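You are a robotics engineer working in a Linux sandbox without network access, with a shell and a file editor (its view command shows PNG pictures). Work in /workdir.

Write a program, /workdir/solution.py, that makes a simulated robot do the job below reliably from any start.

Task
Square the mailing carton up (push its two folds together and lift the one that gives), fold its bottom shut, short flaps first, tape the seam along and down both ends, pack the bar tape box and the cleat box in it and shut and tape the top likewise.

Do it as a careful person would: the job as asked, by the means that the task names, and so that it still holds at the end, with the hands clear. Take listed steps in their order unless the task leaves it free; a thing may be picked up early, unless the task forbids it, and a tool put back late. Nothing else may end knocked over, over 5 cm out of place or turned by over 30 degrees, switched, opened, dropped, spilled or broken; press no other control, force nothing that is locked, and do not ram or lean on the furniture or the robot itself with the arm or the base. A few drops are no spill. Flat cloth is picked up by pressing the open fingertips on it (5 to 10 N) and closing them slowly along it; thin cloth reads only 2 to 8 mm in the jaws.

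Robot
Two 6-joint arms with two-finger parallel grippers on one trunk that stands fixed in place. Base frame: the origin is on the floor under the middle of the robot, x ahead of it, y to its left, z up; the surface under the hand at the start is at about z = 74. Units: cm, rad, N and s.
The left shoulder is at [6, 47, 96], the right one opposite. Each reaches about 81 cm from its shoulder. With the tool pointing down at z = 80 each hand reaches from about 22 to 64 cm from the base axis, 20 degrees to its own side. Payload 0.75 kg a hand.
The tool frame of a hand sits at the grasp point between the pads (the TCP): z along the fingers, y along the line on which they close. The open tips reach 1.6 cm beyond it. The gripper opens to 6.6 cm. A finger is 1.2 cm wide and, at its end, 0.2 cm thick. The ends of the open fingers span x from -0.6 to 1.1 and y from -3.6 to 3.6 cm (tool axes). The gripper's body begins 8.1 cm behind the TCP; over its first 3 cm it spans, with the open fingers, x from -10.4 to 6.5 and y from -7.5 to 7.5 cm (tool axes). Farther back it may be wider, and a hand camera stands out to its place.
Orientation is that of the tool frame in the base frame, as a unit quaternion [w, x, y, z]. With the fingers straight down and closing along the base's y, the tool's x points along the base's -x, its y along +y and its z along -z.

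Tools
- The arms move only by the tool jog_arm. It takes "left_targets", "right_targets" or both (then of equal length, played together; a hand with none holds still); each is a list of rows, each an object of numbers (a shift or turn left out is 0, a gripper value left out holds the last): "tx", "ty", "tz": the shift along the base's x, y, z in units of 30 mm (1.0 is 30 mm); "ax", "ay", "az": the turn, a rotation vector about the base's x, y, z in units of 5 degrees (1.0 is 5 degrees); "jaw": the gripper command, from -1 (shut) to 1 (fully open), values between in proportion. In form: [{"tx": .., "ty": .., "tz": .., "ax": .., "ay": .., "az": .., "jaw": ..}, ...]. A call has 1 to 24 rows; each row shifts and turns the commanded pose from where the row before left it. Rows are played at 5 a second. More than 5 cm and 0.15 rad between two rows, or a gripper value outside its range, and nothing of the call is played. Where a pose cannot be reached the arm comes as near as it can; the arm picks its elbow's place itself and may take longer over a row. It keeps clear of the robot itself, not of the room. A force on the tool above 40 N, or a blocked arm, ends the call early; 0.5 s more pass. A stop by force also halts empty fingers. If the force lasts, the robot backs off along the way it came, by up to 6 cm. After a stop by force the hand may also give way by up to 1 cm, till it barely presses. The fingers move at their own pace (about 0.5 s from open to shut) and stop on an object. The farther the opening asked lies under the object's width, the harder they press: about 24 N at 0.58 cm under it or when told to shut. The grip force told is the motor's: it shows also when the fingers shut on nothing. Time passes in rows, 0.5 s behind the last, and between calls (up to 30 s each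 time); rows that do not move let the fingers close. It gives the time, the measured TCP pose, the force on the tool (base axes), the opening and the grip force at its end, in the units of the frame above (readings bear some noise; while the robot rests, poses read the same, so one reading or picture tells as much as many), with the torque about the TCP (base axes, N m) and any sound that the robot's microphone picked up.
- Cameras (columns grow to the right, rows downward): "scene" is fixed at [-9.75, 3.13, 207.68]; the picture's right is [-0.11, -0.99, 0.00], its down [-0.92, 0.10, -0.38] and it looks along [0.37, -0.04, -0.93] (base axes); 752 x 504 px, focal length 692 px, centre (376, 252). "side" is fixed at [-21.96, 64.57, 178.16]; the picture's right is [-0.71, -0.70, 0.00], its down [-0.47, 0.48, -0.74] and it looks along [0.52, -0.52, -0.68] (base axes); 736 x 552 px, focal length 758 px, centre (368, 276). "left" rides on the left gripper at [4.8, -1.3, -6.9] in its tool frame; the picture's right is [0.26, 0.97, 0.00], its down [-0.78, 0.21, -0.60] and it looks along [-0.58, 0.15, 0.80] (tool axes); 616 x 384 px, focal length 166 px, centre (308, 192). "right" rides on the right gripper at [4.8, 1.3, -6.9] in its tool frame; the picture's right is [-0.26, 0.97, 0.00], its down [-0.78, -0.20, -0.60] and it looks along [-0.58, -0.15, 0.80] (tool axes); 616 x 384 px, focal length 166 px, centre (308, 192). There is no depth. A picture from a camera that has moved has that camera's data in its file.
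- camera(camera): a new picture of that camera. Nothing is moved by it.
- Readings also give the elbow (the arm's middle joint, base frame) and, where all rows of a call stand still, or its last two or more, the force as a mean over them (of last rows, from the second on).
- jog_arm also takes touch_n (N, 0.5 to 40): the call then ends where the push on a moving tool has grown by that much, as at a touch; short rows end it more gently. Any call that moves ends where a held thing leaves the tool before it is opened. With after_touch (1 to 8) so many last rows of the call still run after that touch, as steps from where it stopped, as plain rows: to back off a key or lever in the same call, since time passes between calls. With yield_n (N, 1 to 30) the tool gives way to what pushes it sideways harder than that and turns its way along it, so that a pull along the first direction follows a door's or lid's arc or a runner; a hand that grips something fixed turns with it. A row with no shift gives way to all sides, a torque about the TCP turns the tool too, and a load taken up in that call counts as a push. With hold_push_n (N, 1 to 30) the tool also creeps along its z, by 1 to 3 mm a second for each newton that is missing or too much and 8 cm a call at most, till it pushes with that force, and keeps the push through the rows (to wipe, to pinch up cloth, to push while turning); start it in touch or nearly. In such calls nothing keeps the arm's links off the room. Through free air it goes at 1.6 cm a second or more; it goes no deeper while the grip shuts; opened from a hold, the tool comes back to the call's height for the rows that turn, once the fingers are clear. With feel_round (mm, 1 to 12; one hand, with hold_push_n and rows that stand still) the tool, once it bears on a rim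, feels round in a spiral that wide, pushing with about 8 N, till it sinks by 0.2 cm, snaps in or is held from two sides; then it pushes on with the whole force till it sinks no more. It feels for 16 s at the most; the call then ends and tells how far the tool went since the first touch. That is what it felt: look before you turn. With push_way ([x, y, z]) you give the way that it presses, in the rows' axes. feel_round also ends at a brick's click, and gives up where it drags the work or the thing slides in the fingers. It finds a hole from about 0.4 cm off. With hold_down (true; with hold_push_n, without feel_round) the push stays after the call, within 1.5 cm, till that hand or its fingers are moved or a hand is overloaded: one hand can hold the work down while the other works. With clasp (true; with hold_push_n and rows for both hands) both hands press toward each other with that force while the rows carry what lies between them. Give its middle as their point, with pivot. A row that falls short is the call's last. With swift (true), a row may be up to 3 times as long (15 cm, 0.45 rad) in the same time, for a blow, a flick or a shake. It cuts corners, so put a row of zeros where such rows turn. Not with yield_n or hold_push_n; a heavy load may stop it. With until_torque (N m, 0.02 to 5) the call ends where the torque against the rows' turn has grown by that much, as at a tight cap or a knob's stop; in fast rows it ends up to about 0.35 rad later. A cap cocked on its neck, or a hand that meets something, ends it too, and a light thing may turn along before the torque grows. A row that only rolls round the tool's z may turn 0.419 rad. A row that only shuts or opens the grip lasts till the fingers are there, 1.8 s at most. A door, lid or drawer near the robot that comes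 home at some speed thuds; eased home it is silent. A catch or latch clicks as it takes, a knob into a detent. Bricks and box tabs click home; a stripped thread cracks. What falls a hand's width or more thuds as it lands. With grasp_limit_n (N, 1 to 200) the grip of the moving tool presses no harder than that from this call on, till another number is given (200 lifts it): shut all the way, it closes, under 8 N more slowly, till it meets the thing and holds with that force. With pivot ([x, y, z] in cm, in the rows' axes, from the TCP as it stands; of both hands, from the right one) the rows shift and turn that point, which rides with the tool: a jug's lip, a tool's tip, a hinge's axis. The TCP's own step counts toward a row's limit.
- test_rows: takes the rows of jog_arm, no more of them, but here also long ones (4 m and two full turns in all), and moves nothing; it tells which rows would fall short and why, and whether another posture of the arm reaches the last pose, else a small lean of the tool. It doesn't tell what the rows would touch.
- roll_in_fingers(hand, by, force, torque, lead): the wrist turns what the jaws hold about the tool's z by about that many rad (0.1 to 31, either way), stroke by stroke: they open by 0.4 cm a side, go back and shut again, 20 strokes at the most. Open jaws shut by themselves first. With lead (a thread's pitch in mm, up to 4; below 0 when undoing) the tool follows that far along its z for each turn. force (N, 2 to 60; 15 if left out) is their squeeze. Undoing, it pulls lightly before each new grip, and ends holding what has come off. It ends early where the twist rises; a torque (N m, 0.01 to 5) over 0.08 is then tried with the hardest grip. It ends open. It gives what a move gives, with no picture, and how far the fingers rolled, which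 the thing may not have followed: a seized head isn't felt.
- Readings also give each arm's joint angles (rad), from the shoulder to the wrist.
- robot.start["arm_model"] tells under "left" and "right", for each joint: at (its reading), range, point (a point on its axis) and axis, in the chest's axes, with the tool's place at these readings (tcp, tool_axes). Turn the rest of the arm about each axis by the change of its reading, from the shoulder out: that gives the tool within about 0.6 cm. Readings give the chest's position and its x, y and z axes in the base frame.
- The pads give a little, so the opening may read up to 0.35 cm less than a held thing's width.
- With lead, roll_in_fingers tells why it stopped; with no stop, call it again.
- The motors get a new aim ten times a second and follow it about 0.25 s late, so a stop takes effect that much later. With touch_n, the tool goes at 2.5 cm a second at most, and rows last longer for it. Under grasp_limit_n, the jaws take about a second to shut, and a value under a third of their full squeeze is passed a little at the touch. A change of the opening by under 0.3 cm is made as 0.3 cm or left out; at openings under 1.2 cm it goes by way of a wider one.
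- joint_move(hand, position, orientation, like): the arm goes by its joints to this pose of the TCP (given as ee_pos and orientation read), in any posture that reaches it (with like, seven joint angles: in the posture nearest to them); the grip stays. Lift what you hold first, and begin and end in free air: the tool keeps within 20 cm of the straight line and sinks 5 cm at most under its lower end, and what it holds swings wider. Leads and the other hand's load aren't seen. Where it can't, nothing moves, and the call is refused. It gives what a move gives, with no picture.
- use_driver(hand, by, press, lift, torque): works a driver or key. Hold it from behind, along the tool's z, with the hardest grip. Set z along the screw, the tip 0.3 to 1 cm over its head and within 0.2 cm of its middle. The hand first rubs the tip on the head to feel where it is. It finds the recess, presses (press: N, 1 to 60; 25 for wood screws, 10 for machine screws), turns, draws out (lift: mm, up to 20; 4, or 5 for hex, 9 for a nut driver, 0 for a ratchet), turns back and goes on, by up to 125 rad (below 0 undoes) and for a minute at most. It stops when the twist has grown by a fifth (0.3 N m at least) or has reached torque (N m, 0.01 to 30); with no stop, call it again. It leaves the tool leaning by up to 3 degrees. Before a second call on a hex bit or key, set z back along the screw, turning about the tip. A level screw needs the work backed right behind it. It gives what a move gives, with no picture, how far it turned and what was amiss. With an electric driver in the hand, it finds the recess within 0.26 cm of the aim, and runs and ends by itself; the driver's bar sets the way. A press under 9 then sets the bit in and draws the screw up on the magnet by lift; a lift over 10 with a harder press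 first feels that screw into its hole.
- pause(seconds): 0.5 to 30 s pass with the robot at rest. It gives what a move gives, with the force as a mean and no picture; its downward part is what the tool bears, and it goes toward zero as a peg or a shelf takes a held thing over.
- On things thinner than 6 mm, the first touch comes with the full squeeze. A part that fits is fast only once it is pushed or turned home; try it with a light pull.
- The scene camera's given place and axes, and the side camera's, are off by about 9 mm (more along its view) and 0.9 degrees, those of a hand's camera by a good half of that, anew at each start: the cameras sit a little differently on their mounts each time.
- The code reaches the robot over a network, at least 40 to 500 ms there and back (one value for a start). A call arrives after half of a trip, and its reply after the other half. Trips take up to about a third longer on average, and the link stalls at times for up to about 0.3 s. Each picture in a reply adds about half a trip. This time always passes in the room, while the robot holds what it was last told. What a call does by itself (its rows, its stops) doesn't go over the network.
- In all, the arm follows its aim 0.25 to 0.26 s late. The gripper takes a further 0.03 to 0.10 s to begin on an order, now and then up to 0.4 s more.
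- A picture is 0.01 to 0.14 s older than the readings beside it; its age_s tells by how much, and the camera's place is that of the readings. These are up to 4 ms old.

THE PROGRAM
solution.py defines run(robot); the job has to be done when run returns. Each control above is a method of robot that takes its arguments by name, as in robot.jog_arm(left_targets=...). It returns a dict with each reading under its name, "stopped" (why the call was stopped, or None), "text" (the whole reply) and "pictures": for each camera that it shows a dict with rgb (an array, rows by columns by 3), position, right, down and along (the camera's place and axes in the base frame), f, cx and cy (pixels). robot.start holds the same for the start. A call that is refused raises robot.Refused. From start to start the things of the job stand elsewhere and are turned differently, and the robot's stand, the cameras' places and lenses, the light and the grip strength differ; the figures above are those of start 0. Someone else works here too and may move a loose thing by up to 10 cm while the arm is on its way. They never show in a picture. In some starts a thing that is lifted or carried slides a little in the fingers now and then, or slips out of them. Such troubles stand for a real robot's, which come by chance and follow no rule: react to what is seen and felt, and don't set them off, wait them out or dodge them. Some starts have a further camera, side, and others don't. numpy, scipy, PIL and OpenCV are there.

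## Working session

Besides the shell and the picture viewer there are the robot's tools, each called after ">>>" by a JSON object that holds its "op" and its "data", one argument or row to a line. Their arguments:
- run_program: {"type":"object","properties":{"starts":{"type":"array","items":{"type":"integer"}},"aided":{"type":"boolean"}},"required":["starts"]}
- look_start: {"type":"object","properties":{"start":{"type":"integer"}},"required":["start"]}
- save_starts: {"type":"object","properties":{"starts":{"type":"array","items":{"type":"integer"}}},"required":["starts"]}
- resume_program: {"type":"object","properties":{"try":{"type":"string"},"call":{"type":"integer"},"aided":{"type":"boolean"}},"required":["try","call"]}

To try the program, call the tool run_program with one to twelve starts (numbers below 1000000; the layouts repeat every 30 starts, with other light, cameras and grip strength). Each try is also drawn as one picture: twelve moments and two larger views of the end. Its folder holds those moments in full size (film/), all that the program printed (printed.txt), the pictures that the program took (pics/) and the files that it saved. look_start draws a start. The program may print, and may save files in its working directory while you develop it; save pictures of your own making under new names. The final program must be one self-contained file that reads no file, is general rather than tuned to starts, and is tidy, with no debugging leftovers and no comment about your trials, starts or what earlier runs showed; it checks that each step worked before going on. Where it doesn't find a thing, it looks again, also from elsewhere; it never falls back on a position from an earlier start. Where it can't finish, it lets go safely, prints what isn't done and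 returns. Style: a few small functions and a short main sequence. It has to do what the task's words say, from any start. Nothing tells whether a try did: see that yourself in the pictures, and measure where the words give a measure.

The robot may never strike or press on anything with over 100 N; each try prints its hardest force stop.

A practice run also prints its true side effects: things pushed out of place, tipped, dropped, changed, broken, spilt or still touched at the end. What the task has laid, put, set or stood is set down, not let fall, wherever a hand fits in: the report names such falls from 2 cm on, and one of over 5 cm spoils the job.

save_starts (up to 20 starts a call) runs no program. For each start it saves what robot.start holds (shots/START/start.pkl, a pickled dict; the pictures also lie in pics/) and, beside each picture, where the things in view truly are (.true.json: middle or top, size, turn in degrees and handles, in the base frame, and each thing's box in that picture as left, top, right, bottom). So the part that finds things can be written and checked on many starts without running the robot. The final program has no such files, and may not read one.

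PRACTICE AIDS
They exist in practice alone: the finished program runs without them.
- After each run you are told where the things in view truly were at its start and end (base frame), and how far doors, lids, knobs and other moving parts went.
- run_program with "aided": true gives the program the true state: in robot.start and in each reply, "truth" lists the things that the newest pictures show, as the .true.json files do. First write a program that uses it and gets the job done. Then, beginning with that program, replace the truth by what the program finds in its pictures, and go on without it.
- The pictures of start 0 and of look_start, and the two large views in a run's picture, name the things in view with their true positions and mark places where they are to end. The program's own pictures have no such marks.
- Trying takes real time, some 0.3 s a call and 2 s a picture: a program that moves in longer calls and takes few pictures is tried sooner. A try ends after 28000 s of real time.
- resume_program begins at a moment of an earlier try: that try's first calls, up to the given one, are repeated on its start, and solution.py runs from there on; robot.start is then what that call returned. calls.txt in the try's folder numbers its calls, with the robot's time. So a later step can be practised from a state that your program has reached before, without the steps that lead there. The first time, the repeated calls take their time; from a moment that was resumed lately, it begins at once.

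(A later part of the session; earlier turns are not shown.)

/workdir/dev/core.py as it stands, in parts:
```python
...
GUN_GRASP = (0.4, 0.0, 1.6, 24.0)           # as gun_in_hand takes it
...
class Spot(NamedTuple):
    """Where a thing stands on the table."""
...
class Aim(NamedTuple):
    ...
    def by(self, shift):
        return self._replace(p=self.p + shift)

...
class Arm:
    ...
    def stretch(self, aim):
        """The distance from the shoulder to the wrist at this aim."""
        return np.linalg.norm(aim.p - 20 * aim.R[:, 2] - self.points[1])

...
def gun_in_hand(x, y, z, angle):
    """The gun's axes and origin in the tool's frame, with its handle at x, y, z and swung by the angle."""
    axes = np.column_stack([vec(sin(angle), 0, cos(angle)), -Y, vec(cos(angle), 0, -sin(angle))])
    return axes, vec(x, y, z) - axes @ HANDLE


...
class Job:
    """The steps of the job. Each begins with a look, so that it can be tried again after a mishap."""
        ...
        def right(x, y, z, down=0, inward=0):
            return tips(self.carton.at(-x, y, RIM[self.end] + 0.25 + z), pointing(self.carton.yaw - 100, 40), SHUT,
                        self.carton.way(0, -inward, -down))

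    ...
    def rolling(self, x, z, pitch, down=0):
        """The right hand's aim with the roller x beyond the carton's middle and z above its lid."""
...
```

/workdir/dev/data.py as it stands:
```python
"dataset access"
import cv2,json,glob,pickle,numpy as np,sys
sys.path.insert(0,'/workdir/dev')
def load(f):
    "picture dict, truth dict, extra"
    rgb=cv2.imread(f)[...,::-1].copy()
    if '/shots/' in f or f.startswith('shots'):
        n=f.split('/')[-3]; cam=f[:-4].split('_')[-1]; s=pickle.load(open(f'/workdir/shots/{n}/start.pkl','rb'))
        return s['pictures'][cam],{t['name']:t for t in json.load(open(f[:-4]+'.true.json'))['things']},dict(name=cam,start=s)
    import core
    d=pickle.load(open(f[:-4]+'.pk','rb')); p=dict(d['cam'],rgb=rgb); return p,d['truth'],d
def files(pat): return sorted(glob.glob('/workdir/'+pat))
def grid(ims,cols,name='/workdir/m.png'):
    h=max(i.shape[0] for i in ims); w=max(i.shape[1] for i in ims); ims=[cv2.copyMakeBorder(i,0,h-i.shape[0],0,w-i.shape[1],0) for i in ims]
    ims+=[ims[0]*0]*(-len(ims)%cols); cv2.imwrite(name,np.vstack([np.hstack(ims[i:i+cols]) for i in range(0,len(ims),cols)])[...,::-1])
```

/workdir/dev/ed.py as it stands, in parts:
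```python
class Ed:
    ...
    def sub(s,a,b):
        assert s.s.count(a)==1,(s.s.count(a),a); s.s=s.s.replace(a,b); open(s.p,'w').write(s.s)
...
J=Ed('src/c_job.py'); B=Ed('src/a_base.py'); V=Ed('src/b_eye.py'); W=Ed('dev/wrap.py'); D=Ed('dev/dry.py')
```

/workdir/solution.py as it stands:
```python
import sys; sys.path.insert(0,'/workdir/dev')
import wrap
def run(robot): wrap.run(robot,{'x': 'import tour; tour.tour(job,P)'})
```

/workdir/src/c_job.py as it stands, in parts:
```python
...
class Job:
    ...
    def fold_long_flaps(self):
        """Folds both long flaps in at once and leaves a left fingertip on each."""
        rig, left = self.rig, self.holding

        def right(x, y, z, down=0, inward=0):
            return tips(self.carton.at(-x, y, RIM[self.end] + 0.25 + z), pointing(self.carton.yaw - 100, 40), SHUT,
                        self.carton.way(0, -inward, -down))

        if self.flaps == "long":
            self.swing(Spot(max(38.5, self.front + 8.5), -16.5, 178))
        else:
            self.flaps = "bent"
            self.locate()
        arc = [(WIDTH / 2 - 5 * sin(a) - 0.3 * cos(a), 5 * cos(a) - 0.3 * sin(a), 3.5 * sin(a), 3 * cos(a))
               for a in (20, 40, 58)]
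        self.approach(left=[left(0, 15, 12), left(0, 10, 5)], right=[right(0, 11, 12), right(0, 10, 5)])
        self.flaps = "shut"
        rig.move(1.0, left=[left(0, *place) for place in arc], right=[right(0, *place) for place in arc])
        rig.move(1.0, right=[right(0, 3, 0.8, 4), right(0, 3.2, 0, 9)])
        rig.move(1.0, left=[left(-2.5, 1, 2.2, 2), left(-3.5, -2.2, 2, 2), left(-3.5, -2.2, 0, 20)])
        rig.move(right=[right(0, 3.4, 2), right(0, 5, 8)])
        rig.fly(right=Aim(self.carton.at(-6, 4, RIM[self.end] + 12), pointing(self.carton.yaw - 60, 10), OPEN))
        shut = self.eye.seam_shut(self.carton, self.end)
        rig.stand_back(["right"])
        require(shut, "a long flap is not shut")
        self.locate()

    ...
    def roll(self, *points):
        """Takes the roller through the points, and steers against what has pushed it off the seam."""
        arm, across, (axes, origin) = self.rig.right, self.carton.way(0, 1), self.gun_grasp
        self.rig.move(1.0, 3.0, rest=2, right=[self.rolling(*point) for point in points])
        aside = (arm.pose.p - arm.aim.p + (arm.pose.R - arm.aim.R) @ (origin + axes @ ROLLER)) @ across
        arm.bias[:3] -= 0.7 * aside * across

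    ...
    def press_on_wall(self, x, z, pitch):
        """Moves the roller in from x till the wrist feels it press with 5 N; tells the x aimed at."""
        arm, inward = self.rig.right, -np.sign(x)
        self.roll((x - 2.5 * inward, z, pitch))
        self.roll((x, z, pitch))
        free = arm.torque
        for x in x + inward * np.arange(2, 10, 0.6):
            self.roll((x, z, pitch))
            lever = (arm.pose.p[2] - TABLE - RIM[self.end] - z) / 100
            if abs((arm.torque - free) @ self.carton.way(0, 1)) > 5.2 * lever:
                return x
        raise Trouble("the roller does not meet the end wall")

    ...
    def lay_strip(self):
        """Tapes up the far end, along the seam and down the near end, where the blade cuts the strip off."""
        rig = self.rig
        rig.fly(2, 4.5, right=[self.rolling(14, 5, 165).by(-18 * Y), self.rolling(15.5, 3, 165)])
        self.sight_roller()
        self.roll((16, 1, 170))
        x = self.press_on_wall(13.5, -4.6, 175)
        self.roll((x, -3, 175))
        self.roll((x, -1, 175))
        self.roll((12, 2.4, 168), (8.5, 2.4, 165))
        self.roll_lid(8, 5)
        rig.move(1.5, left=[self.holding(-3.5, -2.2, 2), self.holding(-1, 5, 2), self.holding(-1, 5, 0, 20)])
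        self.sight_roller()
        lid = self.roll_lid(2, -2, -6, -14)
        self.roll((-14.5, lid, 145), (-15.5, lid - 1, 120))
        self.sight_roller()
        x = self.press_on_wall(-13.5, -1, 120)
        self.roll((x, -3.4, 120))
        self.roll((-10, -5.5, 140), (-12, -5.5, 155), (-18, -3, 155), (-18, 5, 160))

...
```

```bash
cd /workdir && cat dev/wrap.py && echo ------- && cat dev/prep && echo ------ && cat dev/dry.py && echo ----- && cat dev/ev.py && cat dev/ed.py && cat dev/build && ls runs | tail -5 && nproc && free -g
```

```text
"development wrapper: logging, checkpoints, comparison with the truth"
import sys,pickle,traceback,os,cv2,numpy as np,core,time
from core import *
np.set_printoptions(precision=2,suppress=True,linewidth=220,floatmode='maxprec')
A=np.array
NAMES='survey clear square stand short1 tape1 gun1 over cleat bar short2 tape2 gun2'.split()
class Proxy:
    def __init__(s,rb): s.rb=rb; s.start=rb.start; s.Refused=rb.Refused; s.n=0; s.truth={}; s.last=rb.start; s.note(rb.start); s.fresh=set(); s.tag='x'
    def note(s,r):
        s.fresh=set()
        for t in r.get('truth') or []: s.truth[t['name']]=t; s.fresh.add(t['name'])
    def call(s,f,**k):
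        r=getattr(s.rb,f)(**k); s.n+=1; s.note(r)
        if f!='camera': s.last=r
        else:
            d=dict(r['pictures'][k['camera']]); name='%03d_%s_%s'%(s.n,s.tag,k['camera']); cv2.imwrite(name+'.png',d.pop('rgb')[...,::-1]); j=s.job
            pickle.dump(dict(cam=d,name=k['camera'],truth={k:s.truth[k] for k in s.fresh},all=dict(s.truth),errors=j.eye.errors,seen=dict(j.eye.last_seen),args=getattr(s,'args',()),carton=j.carton,end=j.end,flaps=j.flaps,
                readings={h:(a.reading.p,a.reading.R,a.q-a.offsets) for h,a in j.rig.arms.items()}),open(name+'.pk','wb'))
        for k in r:
            if 'out of reach' in k: print('  SHORT',s.n,k[:5],r[k][:90])
        if r.get('stopped'): print('  STOP',s.n,r['stopped'][:100])
        if r.get('sound'): print('  SOUND',s.n,r['sound'])
        return r
    def jog_arm(s,**k): return s.call('jog_arm',**k)
    def pause(s,**k): return s.call('pause',**k)
    def camera(s,**k): return s.call('camera',**k)
    def T(s,n): return s.truth.get(n) or s.truth.get('mailing carton '+n) or s.truth.get('red '+n)
def flaps(P,e): return ','.join('%.0f'%P.T(f'{w} {e} flap')['now'] if f'mailing carton {w} {e} flap' in P.fresh else '?' for w in('left','right','front','back'))
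def wall(P): return next((abs(k-P.T(w+' wall')['now']) for w,k in(('left',0),('right',0),('back',180)) if f'mailing carton {w} wall' in P.fresh),-1)
def state(P):
    c=P.T('mailing carton'); return f"box {c['centre']} yaw {c['yaw']:.0f} tilt {c['tilt']} wall {wall(P)} b:{flaps(P,'bottom')} t:{flaps(P,'top')}" if c else ''
def gun_frame(P,R):
    g=P.T('red tape gun'); c=A(g['centre']); d=c-g['handles'][0]; d/=np.linalg.norm(d); n=np.cross(d,-R[:,1]); n/=np.linalg.norm(n); e=np.cross(n,d); a=np.arctan2(1.73,9.37)
    G=np.column_stack([d*np.cos(a)-e*np.sin(a),d*np.sin(a)+e*np.cos(a),n]); return c+G@ROLLER,G
def spot(P,n): t=P.T(n); return Spot(*t['centre'][:2],t['yaw'])
def stands(P,yaw):
    c=(A(P.T('mailing carton')['centre'])+P.T('back wall')['centre'])/2 if {'mailing carton','mailing carton back wall'}<=P.fresh else P.T('inside')['top']
    return Spot(c[0],c[1],yaw+wrap(P.T('inside')['yaw']-yaw,180))
def f1(v): return '('+','.join('%.1f'%x for x in v)+')'
def f2(v): return ','.join('%.2f'%x for x in np.ravel(v))
def cmp(v,t,p=360): return f1(v)+' e'+f1((v[0]-t[0],v[1]-t[1],wrap(v[2]-t[2],p))) if v else 'NONE true'+f1(t)
def report(P,job,m,a,v):
    d=getattr(job.eye,'debug',None)
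    if m=='thing': return a[0][0]+' '+a[1][:3]+' q%.2f '%d[2]+(cmp(v,spot(P,a[1])) if P.T(a[1]) else f1(v) if v else 'NONE')
    if m=='flat': return 'q%.2f '%d[2]+cmp(v,spot(P,'mailing carton').moved(7))
    if m=='lying': return 'q%.2f '%d[2]+cmp(v and v[0],spot(P,'mailing carton'))+' a%.0f/%.0f'%(d[3][3],wall(P))
    if m in('standing','under_gun'): return 'q%.2f '%d[2]+cmp(v,stands(P,job.carton.yaw))+' w%.0f '%wall(P)+flaps(P,job.end)
    if m=='held_gun':
        h=job.rig.right.pose; t='q%.2f '%d[2]+f1(d[3])
        return t+(' e'+f1(h.p+h.R@(v[1]+v[0]@ROLLER)-gun_frame(P,h.R)[0]) if 'red tape gun' in P.fresh else '')
    if m=='unmoved': return f'{v} {f2(d[2:4])} {f1(d[4])}'
    if m=='calibrate': return f2(d[0])+' flat'+f1(d[1])+' '+' '.join(f1(np.degrees(job.eye.errors[h][6:])) for h in SIDES)
    if m=='packed': return f'{v} {f2(d[0])} {d[1]} '+' '.join(f"{P.T(n)['centre']} {P.T(n)['tilt']}" for n in BOXES if n in P.fresh)
    if m=='table_front': return v
    return f'{v} {f2(d)}'
def spy(P,job,m):
    real=getattr(Eye,m)
    def f(s,*a):
        P.tag,P.args=m,(a if m!='calibrate' else ()); v=None
        try: v=real(s,*a); return v
        finally:
            P.tag='x'
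            try: print('  ',P.n,m,report(P,job,m,a,v))
            except Exception as e: print('  ',P.n,m,v,repr(e)[:40])
    setattr(Eye,m,f)
def run(robot,cfg):
    sys.stdout=open('log.txt','w',buffering=1); P=Proxy(robot); job=P.job=Job(P); t0=time.time()
    if 'from' in cfg:
        ck=pickle.load(open(cfg['from'],'rb')); P.n=ck['n']; P.truth=ck['truth']; job.__dict__.update(ck['job']); job.eye.__dict__.update(ck['eye'])
        if 'call' in cfg: P.n=int(cfg['call']); job.rig.set_offsets({h:job.eye.errors[h][6:] for h in SIDES}); [a.reset() for a in job.rig.arms.values()]
        else:
            for h,a in job.rig.arms.items(): a.__dict__.update(ck['arms'][h])
        cfg['step']=cfg.get('at',cfg['step'])
    for m in 'thing flat lying standing under_gun held_gun unmoved calibrate packed table_front covered seam_shut taped'.split(): spy(P,job,m)
    watch=cfg.get('watch','').split(','); move=Rig.move; cur=['x']
    def logged(s,*a,**k):
        try: move(s,*a,**k)
        finally:
            fr=[f for f in traceback.extract_stack() if f.filename.endswith('core.py') and f.name not in('fly','shift','grip','move','stand_back','roll','run','<lambda>','touch','approach')]
            w=cur[0] in watch or any(f.name in watch for f in fr); r=P.last; t=''
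            for h in SIDES:
                if h in k:
                    m=s.arms[h]; t+=f" {h[0].upper()} {np.round(m.pose.p,1)} d{np.round(m.pose.p-m.aim.p,1)} F{np.round(r[h+'_force'])} T{m.torque} w{m.opening}"
            line=f"#{P.n} {fr[-1].name if fr else ''}:{fr[-1].lineno if fr else ''}{t}"; open('moves.txt','a').write(line+'\n')
            if w and not any(f.name in('fly','stand_back') for f in traceback.extract_stack()):
                P.tag='w'; P.camera(camera=cfg.get('cam','scene')); print(line)
                if job.held and job.held[0]=='right' and 'right' in k and 'red tape gun' in P.fresh:
                    p,G=gun_frame(P,s.right.pose.R); c=stands(P,job.carton.yaw); C=turn(Z,c.yaw+180); x=C.T@G[:,0]; t=s.right.pose.R.T@G[:,0]
                    print('      roller',np.round(C.T@(p-c.at(z=RIM[job.end]+.25)),1),'u %.0f lean %.0f beta %.0f'%(180-np.degrees(np.arctan2(x[0],-x[2])),np.degrees(np.arcsin(x[1])),np.degrees(np.arctan2(t[0],t[2]))),f1(c))
                else: print('     ',state(P),*([(P.T(n)['centre'],P.T(n)['yaw'],P.T(n)['tilt']) for n in BOXES if n in P.fresh] if cur[0] in('cleat','bar','short2') else []))
    def split(s,*a,**k):
        hs=[h for h in SIDES if h in k]; fr=[f.name for f in traceback.extract_stack()]
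        if all(isinstance(k[h],list) for h in hs) and set(fr)&set(cfg.get('split','').split(',')) and 'fly' not in fr:
            for i in range(max(len(k[h]) for h in hs)): logged(s,*a,**{**k,**{h:k[h][min(i,len(k[h])-1)] for h in hs}})
        else: logged(s,*a,**k)
    Rig.move=split
    go='from' not in cfg
    def traced(step):
        def f():
            try: step()
            except Trouble as e:
                print('  TROUBLE',P.n,[(f.name,f.lineno) for f in traceback.extract_tb(e.__traceback__)[1:] if f.filename.endswith('core.py')][:4]); P.tag='trouble'; P.camera(camera='scene'); raise
        return f
    try:
        if "x" in cfg: exec(cfg["x"],globals(),dict(job=job,P=P,rig=job.rig))
        for name,(_,step) in zip(NAMES,steps(job)):
            go=go or name==cfg['step']
            if not go: continue
            cur[0]=name
            pickle.dump(dict(n=P.n,truth=P.truth,job={k:v for k,v in job.__dict__.items() if k not in('rig','eye')},eye={k:v for k,v in job.eye.__dict__.items() if k not in('robot','arms','debug')},arms={h:dict(a.__dict__) for h,a in job.rig.arms.items()}),open(f'ck_{name}.pkl','wb')); open(f'ck_{name}.n','w').write(str(P.n))
            if name==cfg.get('to'): break
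            print('==',name,P.n,'t',P.last.get('time_s'),'real %.0f'%(time.time()-t0))
            if not attempt(job,name,traced(step),int(cfg.get('tries',2))): print('GIVE UP'); break
    except Exception: traceback.print_exc(file=sys.stdout)
    print('end',P.n,'real %.0f'%(time.time()-t0))
-------
#!/usr/bin/env python3
"prep [from=TRY:step] [to=step] [watch=a,b] [eye=truth|both|real] [x=...]: sets up the dev solution.py"
import sys,json,os,glob,pickle
os.system('/workdir/dev/build'); cfg=dict(a.split('=',1) for a in sys.argv[1:])
if 'from' in cfg:
    t,s=cfg['from'].split(':'); f=glob.glob(f'/workdir/runs/{t}*/ck_{s}.pkl')[0]; cfg['from']=f; cfg['step']=s
    print('resume',f.split('/')[-2],'call',int(open(f[:-4]+'.n').read()))
open('/workdir/solution.py','w').write(f"import sys; sys.path.insert(0,'/workdir/dev')\nimport wrap\ndef run(robot): wrap.run(robot,{cfg!r})\n")
os.system('cp /workdir/dev/core.py /workdir/hist/core_%03d.py'%(int(sorted(os.listdir('/workdir/runs'))[-1][:3])+1))
------
#!/usr/bin/env python3
"kinematic dry run of the core: dry.py [start]"
import sys,os,pickle,json,glob; sys.path.insert(0,'/workdir/dev'); os.system('/workdir/dev/build')
import numpy as np,core
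from core import *
np.set_printoptions(precision=2,suppress=True,linewidth=200)
class Fake:
    Refused=KeyError
    def __init__(s,n): s.start=pickle.load(open(f'/workdir/shots/{n}/start.pkl','rb')); s.r=dict(s.start); s.n=0; s.rows=0
    def jog_arm(s,**kw):
        r=s.r; s.n+=1
        for h,a in s.job.rig.arms.items():
            if h+'_targets' not in kw: continue
            p,R=a.command[:2]; q=a.q; s.rows+=len(kw[h+'_targets'])/(len([k for k in kw if 'targets' in k]))
            for w in kw[h+'_targets']:
                d=vec(*[w[k] for k in('tx','ty','tz')])*3; t=np.radians(vec(*[w[k] for k in('ax','ay','az')])*5)
                if np.linalg.norm(d)>5 or np.linalg.norm(t)>0.15: print('ROW TOO LONG',where(),d,t)
                p=p+d; R=exp(t)@R; q0=q; q,e=a.inverse(Aim(p,R),q)
                m=np.minimum(q-a.limits[:,0],a.limits[:,1]-q)
                if e>0.3 or m[[0,1,3,4,5]].min()<0.04 or q[2]<0.25 or q[4]<0.17 or np.abs(q-q0).max()>0.6: s.warn[(where(),h)]=(p,q,round(e,1),round(np.abs(q-q0).max(),1))
            x=Rotation.from_matrix(R).as_quat(); r[h+'_ee_pos']=p; r[h+'_orientation']=[x[3],*x[:3]]; r[h+'_joint angles']=np.insert(q,2,0)
            if '-v' in sys.argv: print(where(),h[0],p,q)
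        return r
    def pause(s,**k): return s.r
def where():
    import traceback
    f=[f for f in traceback.extract_stack() if f.filename.endswith('core.py') and f.name not in('fly','shift','grip','move','stand_back','roll','play','require','approach')][-1]; return f'{f.name}:{f.lineno}'
U=np.random.uniform
class Ideal:
    def __init__(s,n,job):
        s.job=job; s.T={t['name']:t for k in (0,n) for f in glob.glob(f'/workdir/shots/{k}/pics/*.true.json') for t in json.load(open(f))['things']}; s.n=n; s.errors={h:np.zeros(12) for h in SIDES}; s.k=0; s.first=set()
    def spot(s,n): t=s.T[n]; return Spot(*t['centre'][:2],t['yaw'])
    def table_front(s): return FRONT[s.n]
    def thing(s,cam,n,g,reach): return s.spot('red '+n if n==GUN else n) if reach>15 else g
    def lying(s,cam,g):
        s.k+=1; return (g.moved(-7) if s.k==1 else Spot(g.x+U(-.7,.7),g.y+U(0,1.5),g.yaw+U(-4,4))),(2,12,75,90,90)[s.k-1]
    def flat(s,cam,g,reach=0): return s.spot('mailing carton').moved(7) if reach else Spot(g.x+U(-1,1),g.y+U(-1,1),g.yaw+U(-5,5))
    def standing(s,cam,g,*a): return Spot(g.x+U(-1,1),g.y+U(-1,1),g.yaw+U(-3,3))
    def under_gun(s,g,*a): return g
    def held_gun(s): return gun_in_hand(*GUN_GRASP)
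    def __getattr__(s,m): return lambda *a: True
FRONT={0: 25.75, 1: 30.5, 2: 25.25, 3: 23.125, 4: 24.75, 5: 27.4375, 6: 26.75, 7: 23.75, 8: 21.0, 9: 26.5, 10: 30.75, 11: 30.0, 12: 22, 13: 30.0, 14: 16.5, 15: 21.0, 16: 28.25, 17: 25.25, 18: 28.5, 19: 31.25, 20: 31.5, 21: 16.5, 22: 23.0, 23: 26.0, 24: 24.0, 25: 29.75, 26: 24.25, 27: 26.5, 28: 24.75, 29: 29.5}
def req(c,t):
    if not c and 'reach' in t: raise Trouble(t)
core.require=req; W={}
for n in [int(a) for a in sys.argv[1:] if a[0]!='-'] or [0]:
    np.random.seed(n); n%=30; F=Fake(n); F.warn={}; job=F.job=Job(F); job.eye=Ideal(n,job)
    job.rig.touch=lambda h,way,reach,*a:job.rig.arms[h].pose.p+way*1.5
    job.press_on_wall=lambda x,z,p:(job.roll((x+2.5*np.sign(x),z,p),(x-np.sign(x)*5,z,p)),x-np.sign(x)*5)[1]
    def patch(name,f):
        g=getattr(job,name)
        def h(goal): g(goal); job.carton=f(goal)
        setattr(job,name,h)
    patch('slide_flat',lambda g:g._replace(yaw=job.carton.yaw)); patch('turn_flat',lambda g:g._replace(yaw=job.carton.yaw+np.clip(g.yaw-job.carton.yaw,-42,42)))
    for name,step in steps(job):
        try: step()
        except Trouble as e:
            import traceback; print(n,'TROUBLE',name,e,[(f.name,f.lineno) for f in traceback.extract_tb(e.__traceback__)[1:]]); break
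    for k,v in F.warn.items(): W.setdefault(k,[]).append((n,v))
    print(n,'done',F.n,int(F.rows),end=' | ')
print()
for k,v in W.items(): print(k,[n for n,_ in v],*v[0][1])
-----
"offline evaluation helpers"
from data import *
import core,time,os
from core import *
np.set_printoptions(precision=2,suppress=True,linewidth=200)
class Fake:
    def __init__(s,p): s.p=p; s.Refused=Exception
    def camera(s,camera): return {'pictures':{camera:s.p}}
def overlay(p,v,shape,size=300,text='',pad=25,color=(0,0,255)):
    P=np.clip(np.vstack([v.project(c) for _,c in shape]),0,p['rgb'].shape[1::-1]); lo,hi=P.min(0)-pad,P.max(0)+pad; c=(lo+hi)/2; k=size/max(hi-lo); M=np.array([[k,0,size/2-k*c[0]],[0,k,size/2-k*c[1]]])
    im=cv2.warpAffine(p['rgb'],M,(size,size),flags=cv2.INTER_CUBIC)
    for _,q in shape: cv2.polylines(im,[cv2.convexHull(np.rint(8*(np.clip(v.project(q),-999,1999)@M[:,:2].T+M[:,2])).astype(np.int32))],True,color,1,cv2.LINE_AA,3)
    cv2.putText(im,text,(2,12),0,.42,(255,0,255),1); return im
def spot(t): return Spot(*t['centre'][:2],t['yaw'])
def err(a,b,period=360): return np.r_[a[0]-b[0],a[1]-b[1],wrap(a[2]-b[2],period)]
def number(f): return int(f.split('start')[-1].split('/')[0]) if '_start' in f else int(f.split('shots/')[-1].split('/')[0])
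def arms(n):
    s=pickle.load(open(f'/workdir/shots/{n%30}/start.pkl','rb')); return {h:Arm(s['arm_model'][h],vec(*s['chest position'])) for h in SIDES}
def eye_for(f,calibrated=True):
    "an Eye that shows this picture"
    n=number(f); p,T,d=load(f); e=Eye(Fake(p),arms(n)); c=f'/workdir/cal/{n}.pkl'
    e.calibrated=calibrated and os.path.exists(c)
    if e.calibrated: e.errors=pickle.load(open(c,'rb'))
    for h,a in e.arms.items():
        a.offsets=e.errors[h][6:]
        if 'readings' in d: a.read(Aim(*d['readings'][h][:2]),d['readings'][h][2])
        elif 'q' in d: a.read(Aim(*d['pose']),d['q'])
        elif 'poses' in d or 'pose' in d:
            r=Aim(*(d['poses'][h] if 'poses' in d else d['pose']))
            try: a.read(r,a.posture(r,a.rest))
            except Trouble: a.read(r,a.inverse(r,a.rest)[0])
        elif 'start' in d:
            s=d['start']; w,x,y,z=s[h+'_orientation']; a.read(Aim(vec(*s[h+'_ee_pos']),Rotation.from_quat([x,y,z,w]).as_matrix()),vec(*s[h+'_joint angles'])[Arm.JOINTS])
    return e,p,T,d
def view(f,calibrated=True):
    e,p,T,d=eye_for(f,calibrated); return e.look(d['name']),p,T,d
class Ed:
    def __init__(s,p): s.p='/workdir/'+p; s.s=open(s.p).read()
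    def sub(s,a,b):
        assert s.s.count(a)==1,(s.s.count(a),a); s.s=s.s.replace(a,b); open(s.p,'w').write(s.s)
    def block(s,a,b,new):
        assert s.s.count(a)==1,(s.s.count(a),a); i=s.s.index(a); j=s.s.index(b,i+1) if b else len(s.s); s.s=s.s[:i]+new+s.s[j:]; open(s.p,'w').write(s.s)
J=Ed('src/c_job.py'); B=Ed('src/a_base.py'); V=Ed('src/b_eye.py'); W=Ed('dev/wrap.py'); D=Ed('dev/dry.py')
#!/bin/sh
cd /workdir; cat src/a_base.py src/b_eye.py src/c_job.py > dev/core.py
101_start9
102_start9
103_start13
103_start20
103_start9
2
               total        used        free      shared  buff/cache   available
Mem:               3           0           3           0           0           3
Swap:              0           0           0
```

```bash
cd /workdir && time python3 dev/dry.py 1 2 9 21 2>&1 | cut -c1-260
```

```text
1 TROUBLE shut and tape the bottom a way is out of the arm's reach [('shut_and_tape', 1222), ('lay_strip', 1191), ('<lambda>', 49), ('roll', 1155), ('move', 267), ('rows', 204), ('req', 44)]
1 done 121 1349 | 2 TROUBLE shut and tape the bottom a way is out of the arm's reach [('shut_and_tape', 1222), ('lay_strip', 1191), ('<lambda>', 49), ('roll', 1155), ('move', 267), ('rows', 204), ('req', 44)]
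2 done 129 1425 | 9 done 262 2982 | 21 done 275 3067 | 
('lay_strip:1190', 'right') [1, 2, 9, 21] [ 55.5  -17.53 113.85] [ 0.42  0.83  0.06  0.35  1.84 -0.95] 0.9 0.0
('lay_strip:1191', 'right') [9, 21] [ 56.79 -18.17 107.88] [ 0.39  0.84  0.24  0.4   1.77 -1.01] 0.0 0.0
('lay_strip:1196', 'left') [9, 21] [38.59 -7.47 79.24] [ 1.    0.82  1.42  0.67  0.16 -0.75] 0.0 0.0
real	0m16.528s
user	0m16.506s
sys	0m0.099s
```

```bash
cd /workdir && cat > dev/t7.py <<'E'
import sys,pickle; sys.path.insert(0,'/workdir/dev')
from core import *
np.set_printoptions(precision=2,suppress=True,linewidth=200)
class F: start=pickle.load(open('/workdir/shots/1/start.pkl','rb'))
j=Job(F); j.gun_grasp=gun_in_hand(*GUN_GRASP)
for end in('bottom','top'):
  j.end=end
  for c in (Spot(39,-16.5,178),Spot(40.5,-15,178),Spot(40.5,-15,184),Spot(39,-20,178)):
    j.carton=c; print(end,c,[(p,round(j.rig.right.stretch(j.rolling(*p)),1)) for p in ((15.5,3,165),(16,1,170),(16,-4.6,175),(14.5,-4.6,175),(13.5,-4.6,175),(10,-4.6,175),(10,-1,175),(12,2.4,168),(8.5,2.4,165))])
j.carton=Spot(39,-16.5,178); j.end='bottom'; a=j.rolling(13.5,-4.6,175); print(a.p,a.R[:,2],a.p-20*a.R[:,2])
E
python3 dev/t7.py; grep -n "roller\|#" runs/102_start9/log.txt | head -60
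```

```text
bottom Spot(x=39, y=-16.5, yaw=178) [((15.5, 3, 165), np.float64(58.7)), ((16, 1, 170), np.float64(60.6)), ((16, -4.6, 175), np.float64(60.3)), ((14.5, -4.6, 175), np.float64(59.1)), ((13.5, -4.6, 175), np.float64(58.3)), ((10, -4.6, 175), np.float64(55.6)), ((10, -1, 175), np.float64(57.6)), ((12, 2.4, 168), np.float64(57.5)), ((8.5, 2.4, 165), np.float64(53.7))]
bottom Spot(x=40.5, y=-15, yaw=178) [((15.5, 3, 165), np.float64(60.3)), ((16, 1, 170), np.float64(62.2)), ((16, -4.6, 175), np.float64(62.0)), ((14.5, -4.6, 175), np.float64(60.8)), ((13.5, -4.6, 175), np.float64(60.0)), ((10, -4.6, 175), np.float64(57.3)), ((10, -1, 175), np.float64(59.3)), ((12, 2.4, 168), np.float64(59.1)), ((8.5, 2.4, 165), np.float64(55.3))]
bottom Spot(x=40.5, y=-15, yaw=184) [((15.5, 3, 165), np.float64(61.4)), ((16, 1, 170), np.float64(63.4)), ((16, -4.6, 175), np.float64(63.4)), ((14.5, -4.6, 175), np.float64(62.2)), ((13.5, -4.6, 175), np.float64(61.4)), ((10, -4.6, 175), np.float64(58.5)), ((10, -1, 175), np.float64(60.5)), ((12, 2.4, 168), np.float64(60.1)), ((8.5, 2.4, 165), np.float64(56.0))]
bottom Spot(x=39, y=-20, yaw=178) [((15.5, 3, 165), np.float64(57.6)), ((16, 1, 170), np.float64(59.5)), ((16, -4.6, 175), np.float64(59.2)), ((14.5, -4.6, 175), np.float64(58.0)), ((13.5, -4.6, 175), np.float64(57.2)), ((10, -4.6, 175), np.float64(54.5)), ((10, -1, 175), np.float64(56.5)), ((12, 2.4, 168), np.float64(56.4)), ((8.5, 2.4, 165), np.float64(52.5))]
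top Spot(x=39, y=-16.5, yaw=178) [((15.5, 3, 165), np.float64(54.7)), ((16, 1, 170), np.float64(56.9)), ((16, -4.6, 175), np.float64(57.2)), ((14.5, -4.6, 175), np.float64(55.9)), ((13.5, -4.6, 175), np.float64(55.1)), ((10, -4.6, 175), np.float64(52.3)), ((10, -1, 175), np.float64(54.0)), ((12, 2.4, 168), np.float64(53.5)), ((8.5, 2.4, 165), np.float64(49.4))]
top Spot(x=40.5, y=-15, yaw=178) [((15.5, 3, 165), np.float64(56.4)), ((16, 1, 170), np.float64(58.6)), ((16, -4.6, 175), np.float64(59.0)), ((14.5, -4.6, 175), np.float64(57.7)), ((13.5, -4.6, 175), np.float64(56.9)), ((10, -4.6, 175), np.float64(54.1)), ((10, -1, 175), np.float64(55.7)), ((12, 2.4, 168), np.float64(55.2)), ((8.5, 2.4, 165), np.float64(51.0))]
top Spot(x=40.5, y=-15, yaw=184) [((15.5, 3, 165), np.float64(57.5)), ((16, 1, 170), np.float64(59.9)), ((16, -4.6, 175), np.float64(60.5)), ((14.5, -4.6, 175), np.float64(59.2)), ((13.5, -4.6, 175), np.float64(58.3)), ((10, -4.6, 175), np.float64(55.4)), ((10, -1, 175), np.float64(57.0)), ((12, 2.4, 168), np.float64(56.3)), ((8.5, 2.4, 165), np.float64(51.9))]
top Spot(x=39, y=-20, yaw=178) [((15.5, 3, 165), np.float64(53.5)), ((16, 1, 170), np.float64(55.8)), ((16, -4.6, 175), np.float64(56.1)), ((14.5, -4.6, 175), np.float64(54.8)), ((13.5, -4.6, 175), np.float64(54.0)), ((10, -4.6, 175), np.float64(51.1)), ((10, -1, 175), np.float64(52.8)), ((12, 2.4, 168), np.float64(52.3)), ((8.5, 2.4, 165), np.float64(48.1))]
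[ 53.89 -18.43 108.24] [ 0.1   0.45 -0.89] [ 51.99 -27.45 125.99]
2:   held: roller [ 9.56  3.85 18.48] beta 27 play 0
3:   held: roller [ 6.3   3.28 19.48] beta 19 play 0
4:#180 tape:676 R [ 52.8 -19.6 114.3] d[ 0.2 -0.1 -0.2] F[-14.  -8. -14.] T[0.06 0.05 0.07] w2.16
5:      roller [14.8 -0.2  2.1] u 166 lean 3 beta 19 play 2 (40.2, -16.0, 171.0)
6:#182 press_on_wall:647 R [ 57.2 -20.4 107.2] d[ 0.  -0.3 -0.2] F[-17.  -7. -12.] T[-0.1  -0.01 -0.04] w2.16
7:      roller [15.4 -0.  -4.9] u 176 lean 4 beta 18 play 2 (40.2, -16.0, 171.0)
8:#184 press_on_wall:649 R [ 54.9 -19.7 106.9] d[ 0.2  0.1 -0.5] F[20.  7.  3.] T[-0.06  0.31 -0.04] w2.16
9:      roller [12.8  0.1 -5.2] u 177 lean 3 beta 19 play 2 (40.2, -16.0, 171.0)
10:#186 press_on_wall:652 R [ 53.3 -19.6 107.1] d[ 0.6 -0.1 -0.3] F[19.  6.  0.] T[-0.04 -0.1   0.03] w2.16
11:      roller [11.6 -0.1 -4.9] u 176 lean 3 beta 19 play 2 (40.2, -16.0, 171.0)
12:#188 press_on_wall:652 R [ 53.  -19.8 107.2] d[ 0.9 -0.4 -0.2] F[19.  8.  1.] T[-0.03 -0.33 -0.01] w2.16
13:      roller [11.5 -0.3 -4.9] u 176 lean 3 beta 19 play 2 (40.2, -16.0, 171.0)
14:#190 press_on_wall:652 R [ 52.6 -19.9 107.4] d[ 1.  -0.6 -0.1] F[20.  6.  1.] T[-0.07 -0.51  0.02] w2.16
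15:      roller [11.6 -0.5 -4.8] u 174 lean 3 beta 19 play 0 (40.2, -16.0, 171.0)
16:#192 press_on_wall:652 R [ 52.2 -20.  107.4] d[ 1.2 -0.7 -0. ] F[20.  7. -0.] T[-0.05 -0.64  0.05] w2.2
17:      roller [11.6 -0.7 -4.9] u 173 lean 2 beta 19 play -0 (40.2, -16.0, 171.0)
18:#194 press_on_wall:652 R [ 51.6 -20.  107.5] d[ 1.3 -0.9  0.1] F[20.  6.  2.] T[-0.11 -0.71  0.14] w2.2
19:      roller [11.6 -0.8 -4.7] u 171 lean 3 beta 19 play -2 (40.2, -16.0, 171.0)
20:#196 press_on_wall:652 R [ 51.1 -20.  107.6] d[ 1.4 -1.   0.1] F[18.  4.  1.] T[-0.13 -0.78  0.15] w2.23
21:      roller [11.6 -1.  -4.7] u 170 lean 2 beta 19 play -3 (40.2, -16.0, 171.0)
22:#198 press_on_wall:652 R [ 50.7 -20.1 107.7] d[ 1.5 -1.1  0.2] F[20.  5.  0.] T[-0.11 -1.03  0.21] w2.23
23:      roller [11.6 -1.1 -4.6] u 169 lean 2 beta 19 play -4 (40.2, -16.0, 171.0)
24:#200 tape:678 R [ 50.5 -20.2 111.5] d[ 1.7 -1.4  0.5] F[ -5.  -8. -13.] T[-0.09 -1.62  0.09] w2.23
25:      roller [11.7 -1.2 -0.9] u 168 lean 3 beta 19 play -4 (40.2, -16.0, 171.0)
26:#202 tape:680 R [ 45.3 -18.1 114.4] d[0.2 0.2 0. ] F[11.  7.  3.] T[-0.1   0.33  0.07] w2.16
27:      roller [ 7.1 -0.   2. ] u 166 lean 2 beta 19 play 1 (40.2, -16.0, 171.0)
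28:#204 roll_lid:662 R [ 44.4 -17.4 113.5] d[ 0.1 -0.1  0.4] F[ 5.  2. 12.] T[-0.11  0.07  0.12] w2.16
29:      roller [ 7.2 -0.2  1.2] u 163 lean 1 beta 20 play 1 (40.3, -15.6, 171.0)
30:#206 roll_lid:662 R [ 42.  -17.  113.5] d[ 0.4 -0.2  0.1] F[7. 4. 9.] T[-0.05 -0.3   0.12] w2.16
31:      roller [ 4.7 -0.2  1.1] u 163 lean 1 beta 20 play 1 (40.3, -15.6, 171.0)
32:#208 tape:682 L [42.8 -8.4 92.9] d[ 0.3 -0.1  0.5] F[-5.  5. 27.] T[-0.53  0.69  0.05] w6.59
35:#211 roll_lid:662 R [ 39.7 -16.2 113.5] d[ 0.4 -0.2  0.5] F[ 6.  3. 11.] T[-0.15 -0.23  0.16] w2.16
36:      roller [2.  0.2 1.1] u 163 lean 1 beta 20 play 2 (40.3, -15.6, 171.0)
37:#213 roll_lid:662 R [ 35.6 -15.6 113.6] d[ 0.3 -0.1  0.1] F[6. 5. 9.] T[ 0.04 -0.23  0.15] w2.16
38:      roller [-2.2  0.3  1.1] u 163 lean 1 beta 20 play 1 (40.3, -15.7, 171.0)
39:#215 roll_lid:662 R [ 31.4 -14.9 113.7] d[ 0.1 -0.1  0.1] F[5. 5. 8.] T[ 0.08 -0.18  0.14] w2.16
40:      roller [-6.7  0.   1.1] u 164 lean 0 beta 20 play 2 (40.3, -15.7, 171.0)
41:#217 roll_lid:662 R [ 23.2 -13.4 112.8] d[-0.2  0.2 -0.9] F[ 5.  8. -0.] T[0.12 0.16 0.11] w2.16
42:      roller [-15.9  -0.7  -0. ] u 166 lean -2 beta 21 play 3 (40.3, -15.7, 171.0)
43:#219 tape:686 R [  9.9 -11.8 105.4] d[0.  0.1 0.9] F[ 1.  2. -0.] T[-0.07  0.54  0.11] w2.16
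44:      roller [-14.2  -2.4  -0.8] u 121 lean -3 beta 25 play 3 (40.3, -15.7, 171.0)
45:   held: roller [ 9.29  5.33 19.4 ] beta 25 play 4
46:#223 press_on_wall:647 R [  7.8 -10.8 105.7] d[0.1 0.  0.9] F[ 1.  0. -2.] T[-0.12  0.49  0.01] w2.16
47:      roller [-15.3   0.2   0.8] u 117 lean 2 beta 25 play 3 (40.3, -15.7, 171.0)
48:#225 press_on_wall:649 R [ 10.3 -11.1 104.8] d[0.  0.1 0.1] F[-4.  8. -4.] T[-0.13  0.38 -0.13] w2.16
49:      roller [-13.3   0.1  -0.7] u 119 lean 1 beta 25 play 3 (40.3, -15.7, 171.0)
50:#227 press_on_wall:652 R [ 12.2 -11.4 104.8] d[-0.   0.1  0. ] F[-4.  7. -4.] T[ 0.04  0.48 -0.25] w2.16
51:      roller [-11.6   0.2  -1. ] u 120 lean 1 beta 25 play 3 (40.3, -15.8, 171.0)
52:#229 press_on_wall:652 R [ 12.5 -11.4 104.7] d[-0.3  0.2 -0. ] F[-7.  7. -4.] T[ 0.05  0.69 -0.22] w2.16
53:      roller [-11.6   0.4  -1.4] u 121 lean 2 beta 25 play 4 (40.3, -15.8, 171.0)
54:#231 press_on_wall:652 R [ 12.8 -11.4 104.7] d[-0.6  0.3 -0. ] F[-8.  7. -4.] T[ 0.09  0.93 -0.23] w2.2
55:      roller [-11.6   0.8  -1.8] u 123 lean 3 beta 24 play 5 (40.3, -15.8, 171.0)
56:#233 press_on_wall:652 R [ 13.4 -11.5 104.7] d[-0.6  0.3 -0. ] F[-7.  7. -3.] T[ 0.05  1.02 -0.3 ] w2.23
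57:      roller [-11.6   0.8  -2.5] u 125 lean 3 beta 25 play 8 (40.3, -15.8, 171.0)
58:#235 press_on_wall:652 R [ 13.7 -11.5 104.6] d[-0.9  0.4 -0.2] F[-8.  7. -5.] T[ 0.03  1.16 -0.29] w2.27
59:      roller [-11.6   0.9  -3. ] u 127 lean 3 beta 24 play 9 (40.3, -15.8, 171.0)
60:#237 tape:689 R [ 13.7 -11.6 102.1] d[-0.9  0.3 -0.2] F[-7.  2. -0.] T[-0.09  1.27 -0.25] w2.23
61:      roller [-11.6   0.7  -5.4] u 127 lean 3 beta 25 play 9 (40.3, -15.8, 171.0)
62:#239 tape:690 R [ 22.8 -13.8 106.8] d[-0.  -0.3 -0.5] F[-2. -1. -9.] T[-0.15  0.23 -0.14] w2.23
63:      roller [-14.    1.5  -5.8] u 161 lean 5 beta 22 play 9 (40.3, -15.8, 171.0)
```

```bash
cd /workdir && PYTHONPATH=dev python3 - <<'E'
from ed import *
J.sub("Spot(max(38.5, self.front + 8.5), -16.5, 178)","Spot(max(38.5, self.front + 7.5), -17.5, 176)")
J.sub("self.roll((x - 2.5 * inward, z, pitch))","self.roll((x - 1.6 * inward, z, pitch))")
J.sub("for x in x + inward * np.arange(2, 10, 0.6):","for x in x + inward * np.arange(1.6, 10, 0.6):")
J.sub("self.rolling(14, 5, 165).by(-18 * Y), self.rolling(15.5, 3, 165)]","self.rolling(13, 5, 163).by(-18 * Y), self.rolling(14.5, 3, 163)]")
J.sub("""        self.roll((16, 1, 170))
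        x = self.press_on_wall(13.5, -4.6, 175)""","""        self.roll((14.7, 0, 168))
        x = self.press_on_wall(13.1, -4.6, 175)""")
J.sub("x = self.press_on_wall(-13.5, -1, 120)","x = self.press_on_wall(-13.3, -1, 120)")
D.sub("x+2.5*np.sign(x)","x+1.6*np.sign(x)")
E
time python3 dev/dry.py $(seq 0 29) 2>&1 | cut -c1-420
```

```text
0 done 270 3053 | 1 done 264 2979 | 2 done 272 3045 | 3 done 262 2968 | 4 done 264 2970 | 5 done 257 2881 | 6 done 270 3069 | 7 done 261 2971 | 8 done 265 2946 | 9 done 262 2981 | 10 done 276 3106 | 11 done 280 3142 | 12 done 270 3053 | 13 done 271 3073 | 14 done 270 3067 | 15 done 263 2982 | 16 done 283 3175 | 17 done 271 3126 | 18 done 285 3329 | 19 done 263 2984 | 20 done 270 3058 | 21 done 275 3073 | 22 done 267 
('lay_strip:1196', 'left') [1, 4, 7, 10, 11, 15, 28] [38.99 -6.53 79.46] [ 0.98  0.8   1.46  0.84  0.16 -0.93] 0.0 0.0
('shut_and_tape:1224', 'left') [10] [38.13 -6.96 82.23] [ 1.    0.74  1.48  0.71  0.16 -0.79] 0.0 0.1
('pack_box:1277', 'left') [13, 23] [43.67 -1.22 98.91] [ 1.03  1.    0.24 -0.39  1.68  0.98] 0.0 0.2
('take_box:850', 'left') [16] [56.96  3.27 78.59] [ 0.51  1.19  0.72  0.94  0.97 -1.52] 0.0 0.0
('take_box:851', 'left') [16] [56.96  3.27 78.59] [ 0.51  1.19  0.72  0.94  0.97 -1.52] 0.0 0.0
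real	2m31.847s
user	2m31.934s
sys	0m0.072s
```

```bash
cd /workdir && dev/prep tries=3 && cat solution.py
```

```text
import sys; sys.path.insert(0,'/workdir/dev')
import wrap
def run(robot): wrap.run(robot,{'tries': '3'})
```

>>> {"op": "run_program", "data": {
  "starts": [20],
  "aided": true
}}

```text
start 20: the program ran to its end; ended at 405 s after 172 calls; force stops 0; side effects: none; picture: runs/104_start20/film.png
truly, at the start (base frame, cm): mailing carton middle [45.1, -18.7, 74.2], turned -74.0 degrees; bar tape box middle [57.0, 7.0, 76.5], turned -90.0 degrees; mailing carton inside top [40.9, -19.9, 81.3], turned -74.0 degrees; cleat box middle [45.2, 9.9, 75.5], turned 6.0 degrees; mailing carton back bottom flap middle [40.7, -34.5, 75.1], turned to 0.0 degrees (shut 90.0, open 0.0); mailing carton back wall middle [49.0, -32.1, 75.1], turned to 178.0 degrees (shut 90.0, open 0.0); mailing carton front bottom flap middle [36.8, -21.1, 74.2], turned to 0.0 degrees (shut 90.0, open 0.0); mailing carton left bottom flap middle [36.4, -18.1, 74.8], turned to 0.0 degrees (shut 90.0, open 0.0); mailing carton right bottom flap middle [41.9, -37.3, 74.4], turned to -0.0 degrees (shut 90.0, open 0.0); mailing carton left wall middle [44.3, -15.8, 74.8], turned to 2.0 degrees (shut 90.0, open 0.0); mailing carton right wall middle [49.9, -35.0, 74.4], turned to 2.0 degrees (shut 90.0, open 0.0); mailing carton back top flap middle [57.3, -29.7, 75.1], turned to 0.0 degrees (shut 90.0, open 0.0); mailing carton front top flap middle [53.4, -16.3, 74.2], turned to 0.0 degrees (shut 90.0, open 0.0); mailing carton left top flap middle [52.2, -13.5, 74.8], turned to 0.0 degrees (shut 90.0, open 0.0); red tape gun middle [50.6, -51.9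, 76.9], turned 14.0 degrees
truly, at the end (base frame, cm): mailing carton middle [38.0, -6.9, 74.2], turned -61.0 degrees; bar tape box middle [51.7, 27.3, 76.5], turned -87.0 degrees; mailing carton inside top [34.1, -9.0, 81.3], turned -61.0 degrees; cleat box middle [35.0, 27.2, 75.5], turned -90.0 degrees; mailing carton right bottom flap middle [38.9, -25.7, 74.4], turned to -0.0 degrees (shut 90.0, open 0.0); mailing carton back bottom flap middle [37.1, -23.3, 75.1], turned to 0.0 degrees (shut 90.0, open 0.0); red tape gun middle [50.6, -51.9, 76.9], turned 14.0 degrees; mailing carton right wall middle [46.1, -21.8, 74.4], turned to 2.0 degrees (shut 90.0, open 0.0); mailing carton back wall middle [44.7, -19.1, 75.1], turned to 178.0 degrees (shut 90.0, open 0.0); mailing carton front bottom flap middle [30.4, -11.0, 74.2], turned to 0.0 degrees (shut 90.0, open 0.0); mailing carton left bottom flap middle [29.3, -8.2, 74.8], turned to 0.0 degrees (shut 90.0, open 0.0)
truly, parts that move: mailing carton back bottom flap turns from 90 (shut) to 0 (open) degrees: 0 at the start, 0 to 0 on the way, 0 at the end; mailing carton back wall turns from 90 (shut) to 0 (open) degrees: 178 at the start, 178 to 178 on the way, 178 at the end; mailing carton front bottom flap turns from 90 (shut) to 0 (open) degrees: 0 at the start, 0 to 0 on the way, 0 at the end; mailing carton left bottom flap turns from 90 (shut) to 0 (open) degrees: 0 at the start, 0 to 0 on the way, 0 at the end; mailing carton right bottom flap turns from 90 (shut) to 0 (open) degrees: -0 at the start, -0 to -0 on the way, -0 at the end; mailing carton left wall turns from 90 (shut) to 0 (open) degrees: 2 at the start, 2 to 2 on the way, 2 at the end; mailing carton right wall turns from 90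 (shut) to 0 (open) degrees: 2 at the start, 2 to 2 on the way, 2 at the end; mailing carton back top flap turns from 90 (shut) to 0 (open) degrees: 0 at the start, 0 to 0 on the way, 0 at the end
```

```bash
cd /workdir && cat runs/$(ls runs | tail -1)/log.txt | cut -c1-200
```

```text
== survey 0 t 0.0 real 0
   2 flat q1.21 (48.8,-24.7,-73.3) e(1.7,0.7,0.7)
   26 unmoved True 1.14,1.20 (-0.0,0.1,-0.2)
   27 calibrate 0.81,0.77,0.75,0.69,0.68,0.68,0.83,0.94,0.84,0.67,0.68 flat(-1.9,-0.9,-1.1) (1.1,0.2,-0.2,-1.6,-1.2,-1.7) (-1.5,-0.0,-0.4,2.9,2.7,0.8)
   28 table_front 30.0
   29 thing s tap q0.70 (50.3,-52.1,12.8) e(-0.3,-0.2,-1.2)
   31 thing r tap q0.81 (31.8,-59.6,191.0) e(-18.8,-7.7,177.0)
   32 thing s bar q0.49 (56.9,6.7,-89.8) e(-0.1,-0.3,0.2)
   33 thing s cle q0.41 (45.2,9.6,5.5) e(0.0,-0.3,-0.5)
== clear 34 t 96.5 real 120
   36 thing l cle q0.41 (45.3,9.4,5.6) e(0.1,-0.5,-0.4)
   38 thing l cle q0.43 (45.3,9.4,5.7) e(0.1,-0.5,-0.3)
   53 thing l cle q0.44 (35.0,27.1,-90.6) e(0.0,-0.1,-0.6)
   55 thing l bar q0.71 (56.8,6.6,-92.4) e(-0.2,-0.4,-2.4)
   57 thing l bar q0.74 (56.8,6.6,-93.3) e(-0.2,-0.4,-3.3)
   70 thing l bar q0.57 (51.7,26.8,-87.0) e(0.0,-0.5,-0.0)
== square 71 t 165.9 real 218
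   72 lying q1.32 (44.9,-18.9,-74.2) e(-0.2,-0.2,-0.2) a2/2
   73 flat q1.33 (46.8,-25.6,-74.3) e(-0.2,-0.2,-0.3)
   75 unmoved True 1.13,1.11 (0.1,-0.1,-0.1)
   79 flat q0.16 NONE true(38.9,-3.6,-69.0)
   81 flat q0.13 NONE true(38.9,-3.6,-69.0)
  TROUBLE 82 [('square_up', 985), ('lay_flat_straight', 906), ('see', 763), ('fly', 295)]
square: a place is out of the arm's reach
   91 lying q0.07 NONE true(36.4,2.9,-69.0) a95/2
   93 lying q0.47 (32.8,-11.7,-72.8) e(-3.6,-14.6,-3.8) a74/2
   96 unmoved False 0.53,0.01 (3.1,8.5,3.2)
  TROUBLE 96 [('square_up', 982), ('push_folds', 965), ('approach', 775), ('require', 42)]
square: the carton has been moved
   105 lying q0.61 (35.3,2.2,-71.3) e(-1.1,-0.7,-2.3) a38/2
   107 unmoved True 0.60,0.58 (-0.0,0.0,0.2)
   126 lying q0.46 (36.1,-8.3,-62.5) e(-1.9,-1.4,-1.5) a94/2
== stand 126 t 298.3 real 374
   127 lying q0.65 (37.0,-7.5,-63.6) e(-1.0,-0.6,-2.6) a47/2
  SHORT 129 right row 5 (row 5: the arm would meet the robot's body; short by 0.9 cm and 0.087 rad)
   130 unmoved True 0.66,0.65 (0.0,0.0,-0.1)
  SHORT 131 right row 1 (row 1: the arm would meet the robot's body; short by 1.3 cm and 0.07 rad)
  TROUBLE 132 [('stand_up', 998), ('require', 42)]
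stand: the flap is not in the hand
   142 lying q0.64 (37.0,-7.5,-63.6) e(-1.0,-0.6,-2.6) a47/2
  SHORT 144 right row 6 (row 6: the arm would meet the robot's body; short by 1.0 cm and 0.07 rad)
   145 unmoved True 0.65,0.64 (0.0,0.0,-0.1)
  SHORT 146 right row 3 (row 3: the arm would meet the robot's body; short by 0.4 cm and 0.105 rad)
  TROUBLE 147 [('stand_up', 998), ('require', 42)]
stand: the flap is not in the hand
  SHORT 155 right row 8 (row 8: joint 5 at its end (1 is at the shoulder); short by 0.4 cm and 0.105 rad)
  SHORT 156 right row 2 (row 2: joint 5 at its end (1 is at the shoulder); short by 0.8 cm and 0.105 rad)
   157 lying q0.64 (37.5,-6.3,-62.6) e(-0.5,0.6,-1.6) a11/2
   160 unmoved True 0.75,0.64 (-0.1,-0.2,0.3)
  SHORT 161 right row 7 (row 7: the arm would meet the robot's body; short by 0.2 cm and 0.052 rad)
  TROUBLE 162 [('stand_up', 998), ('require', 42)]
stand: the flap is not in the hand
GIVE UP
end 172 real 487
```

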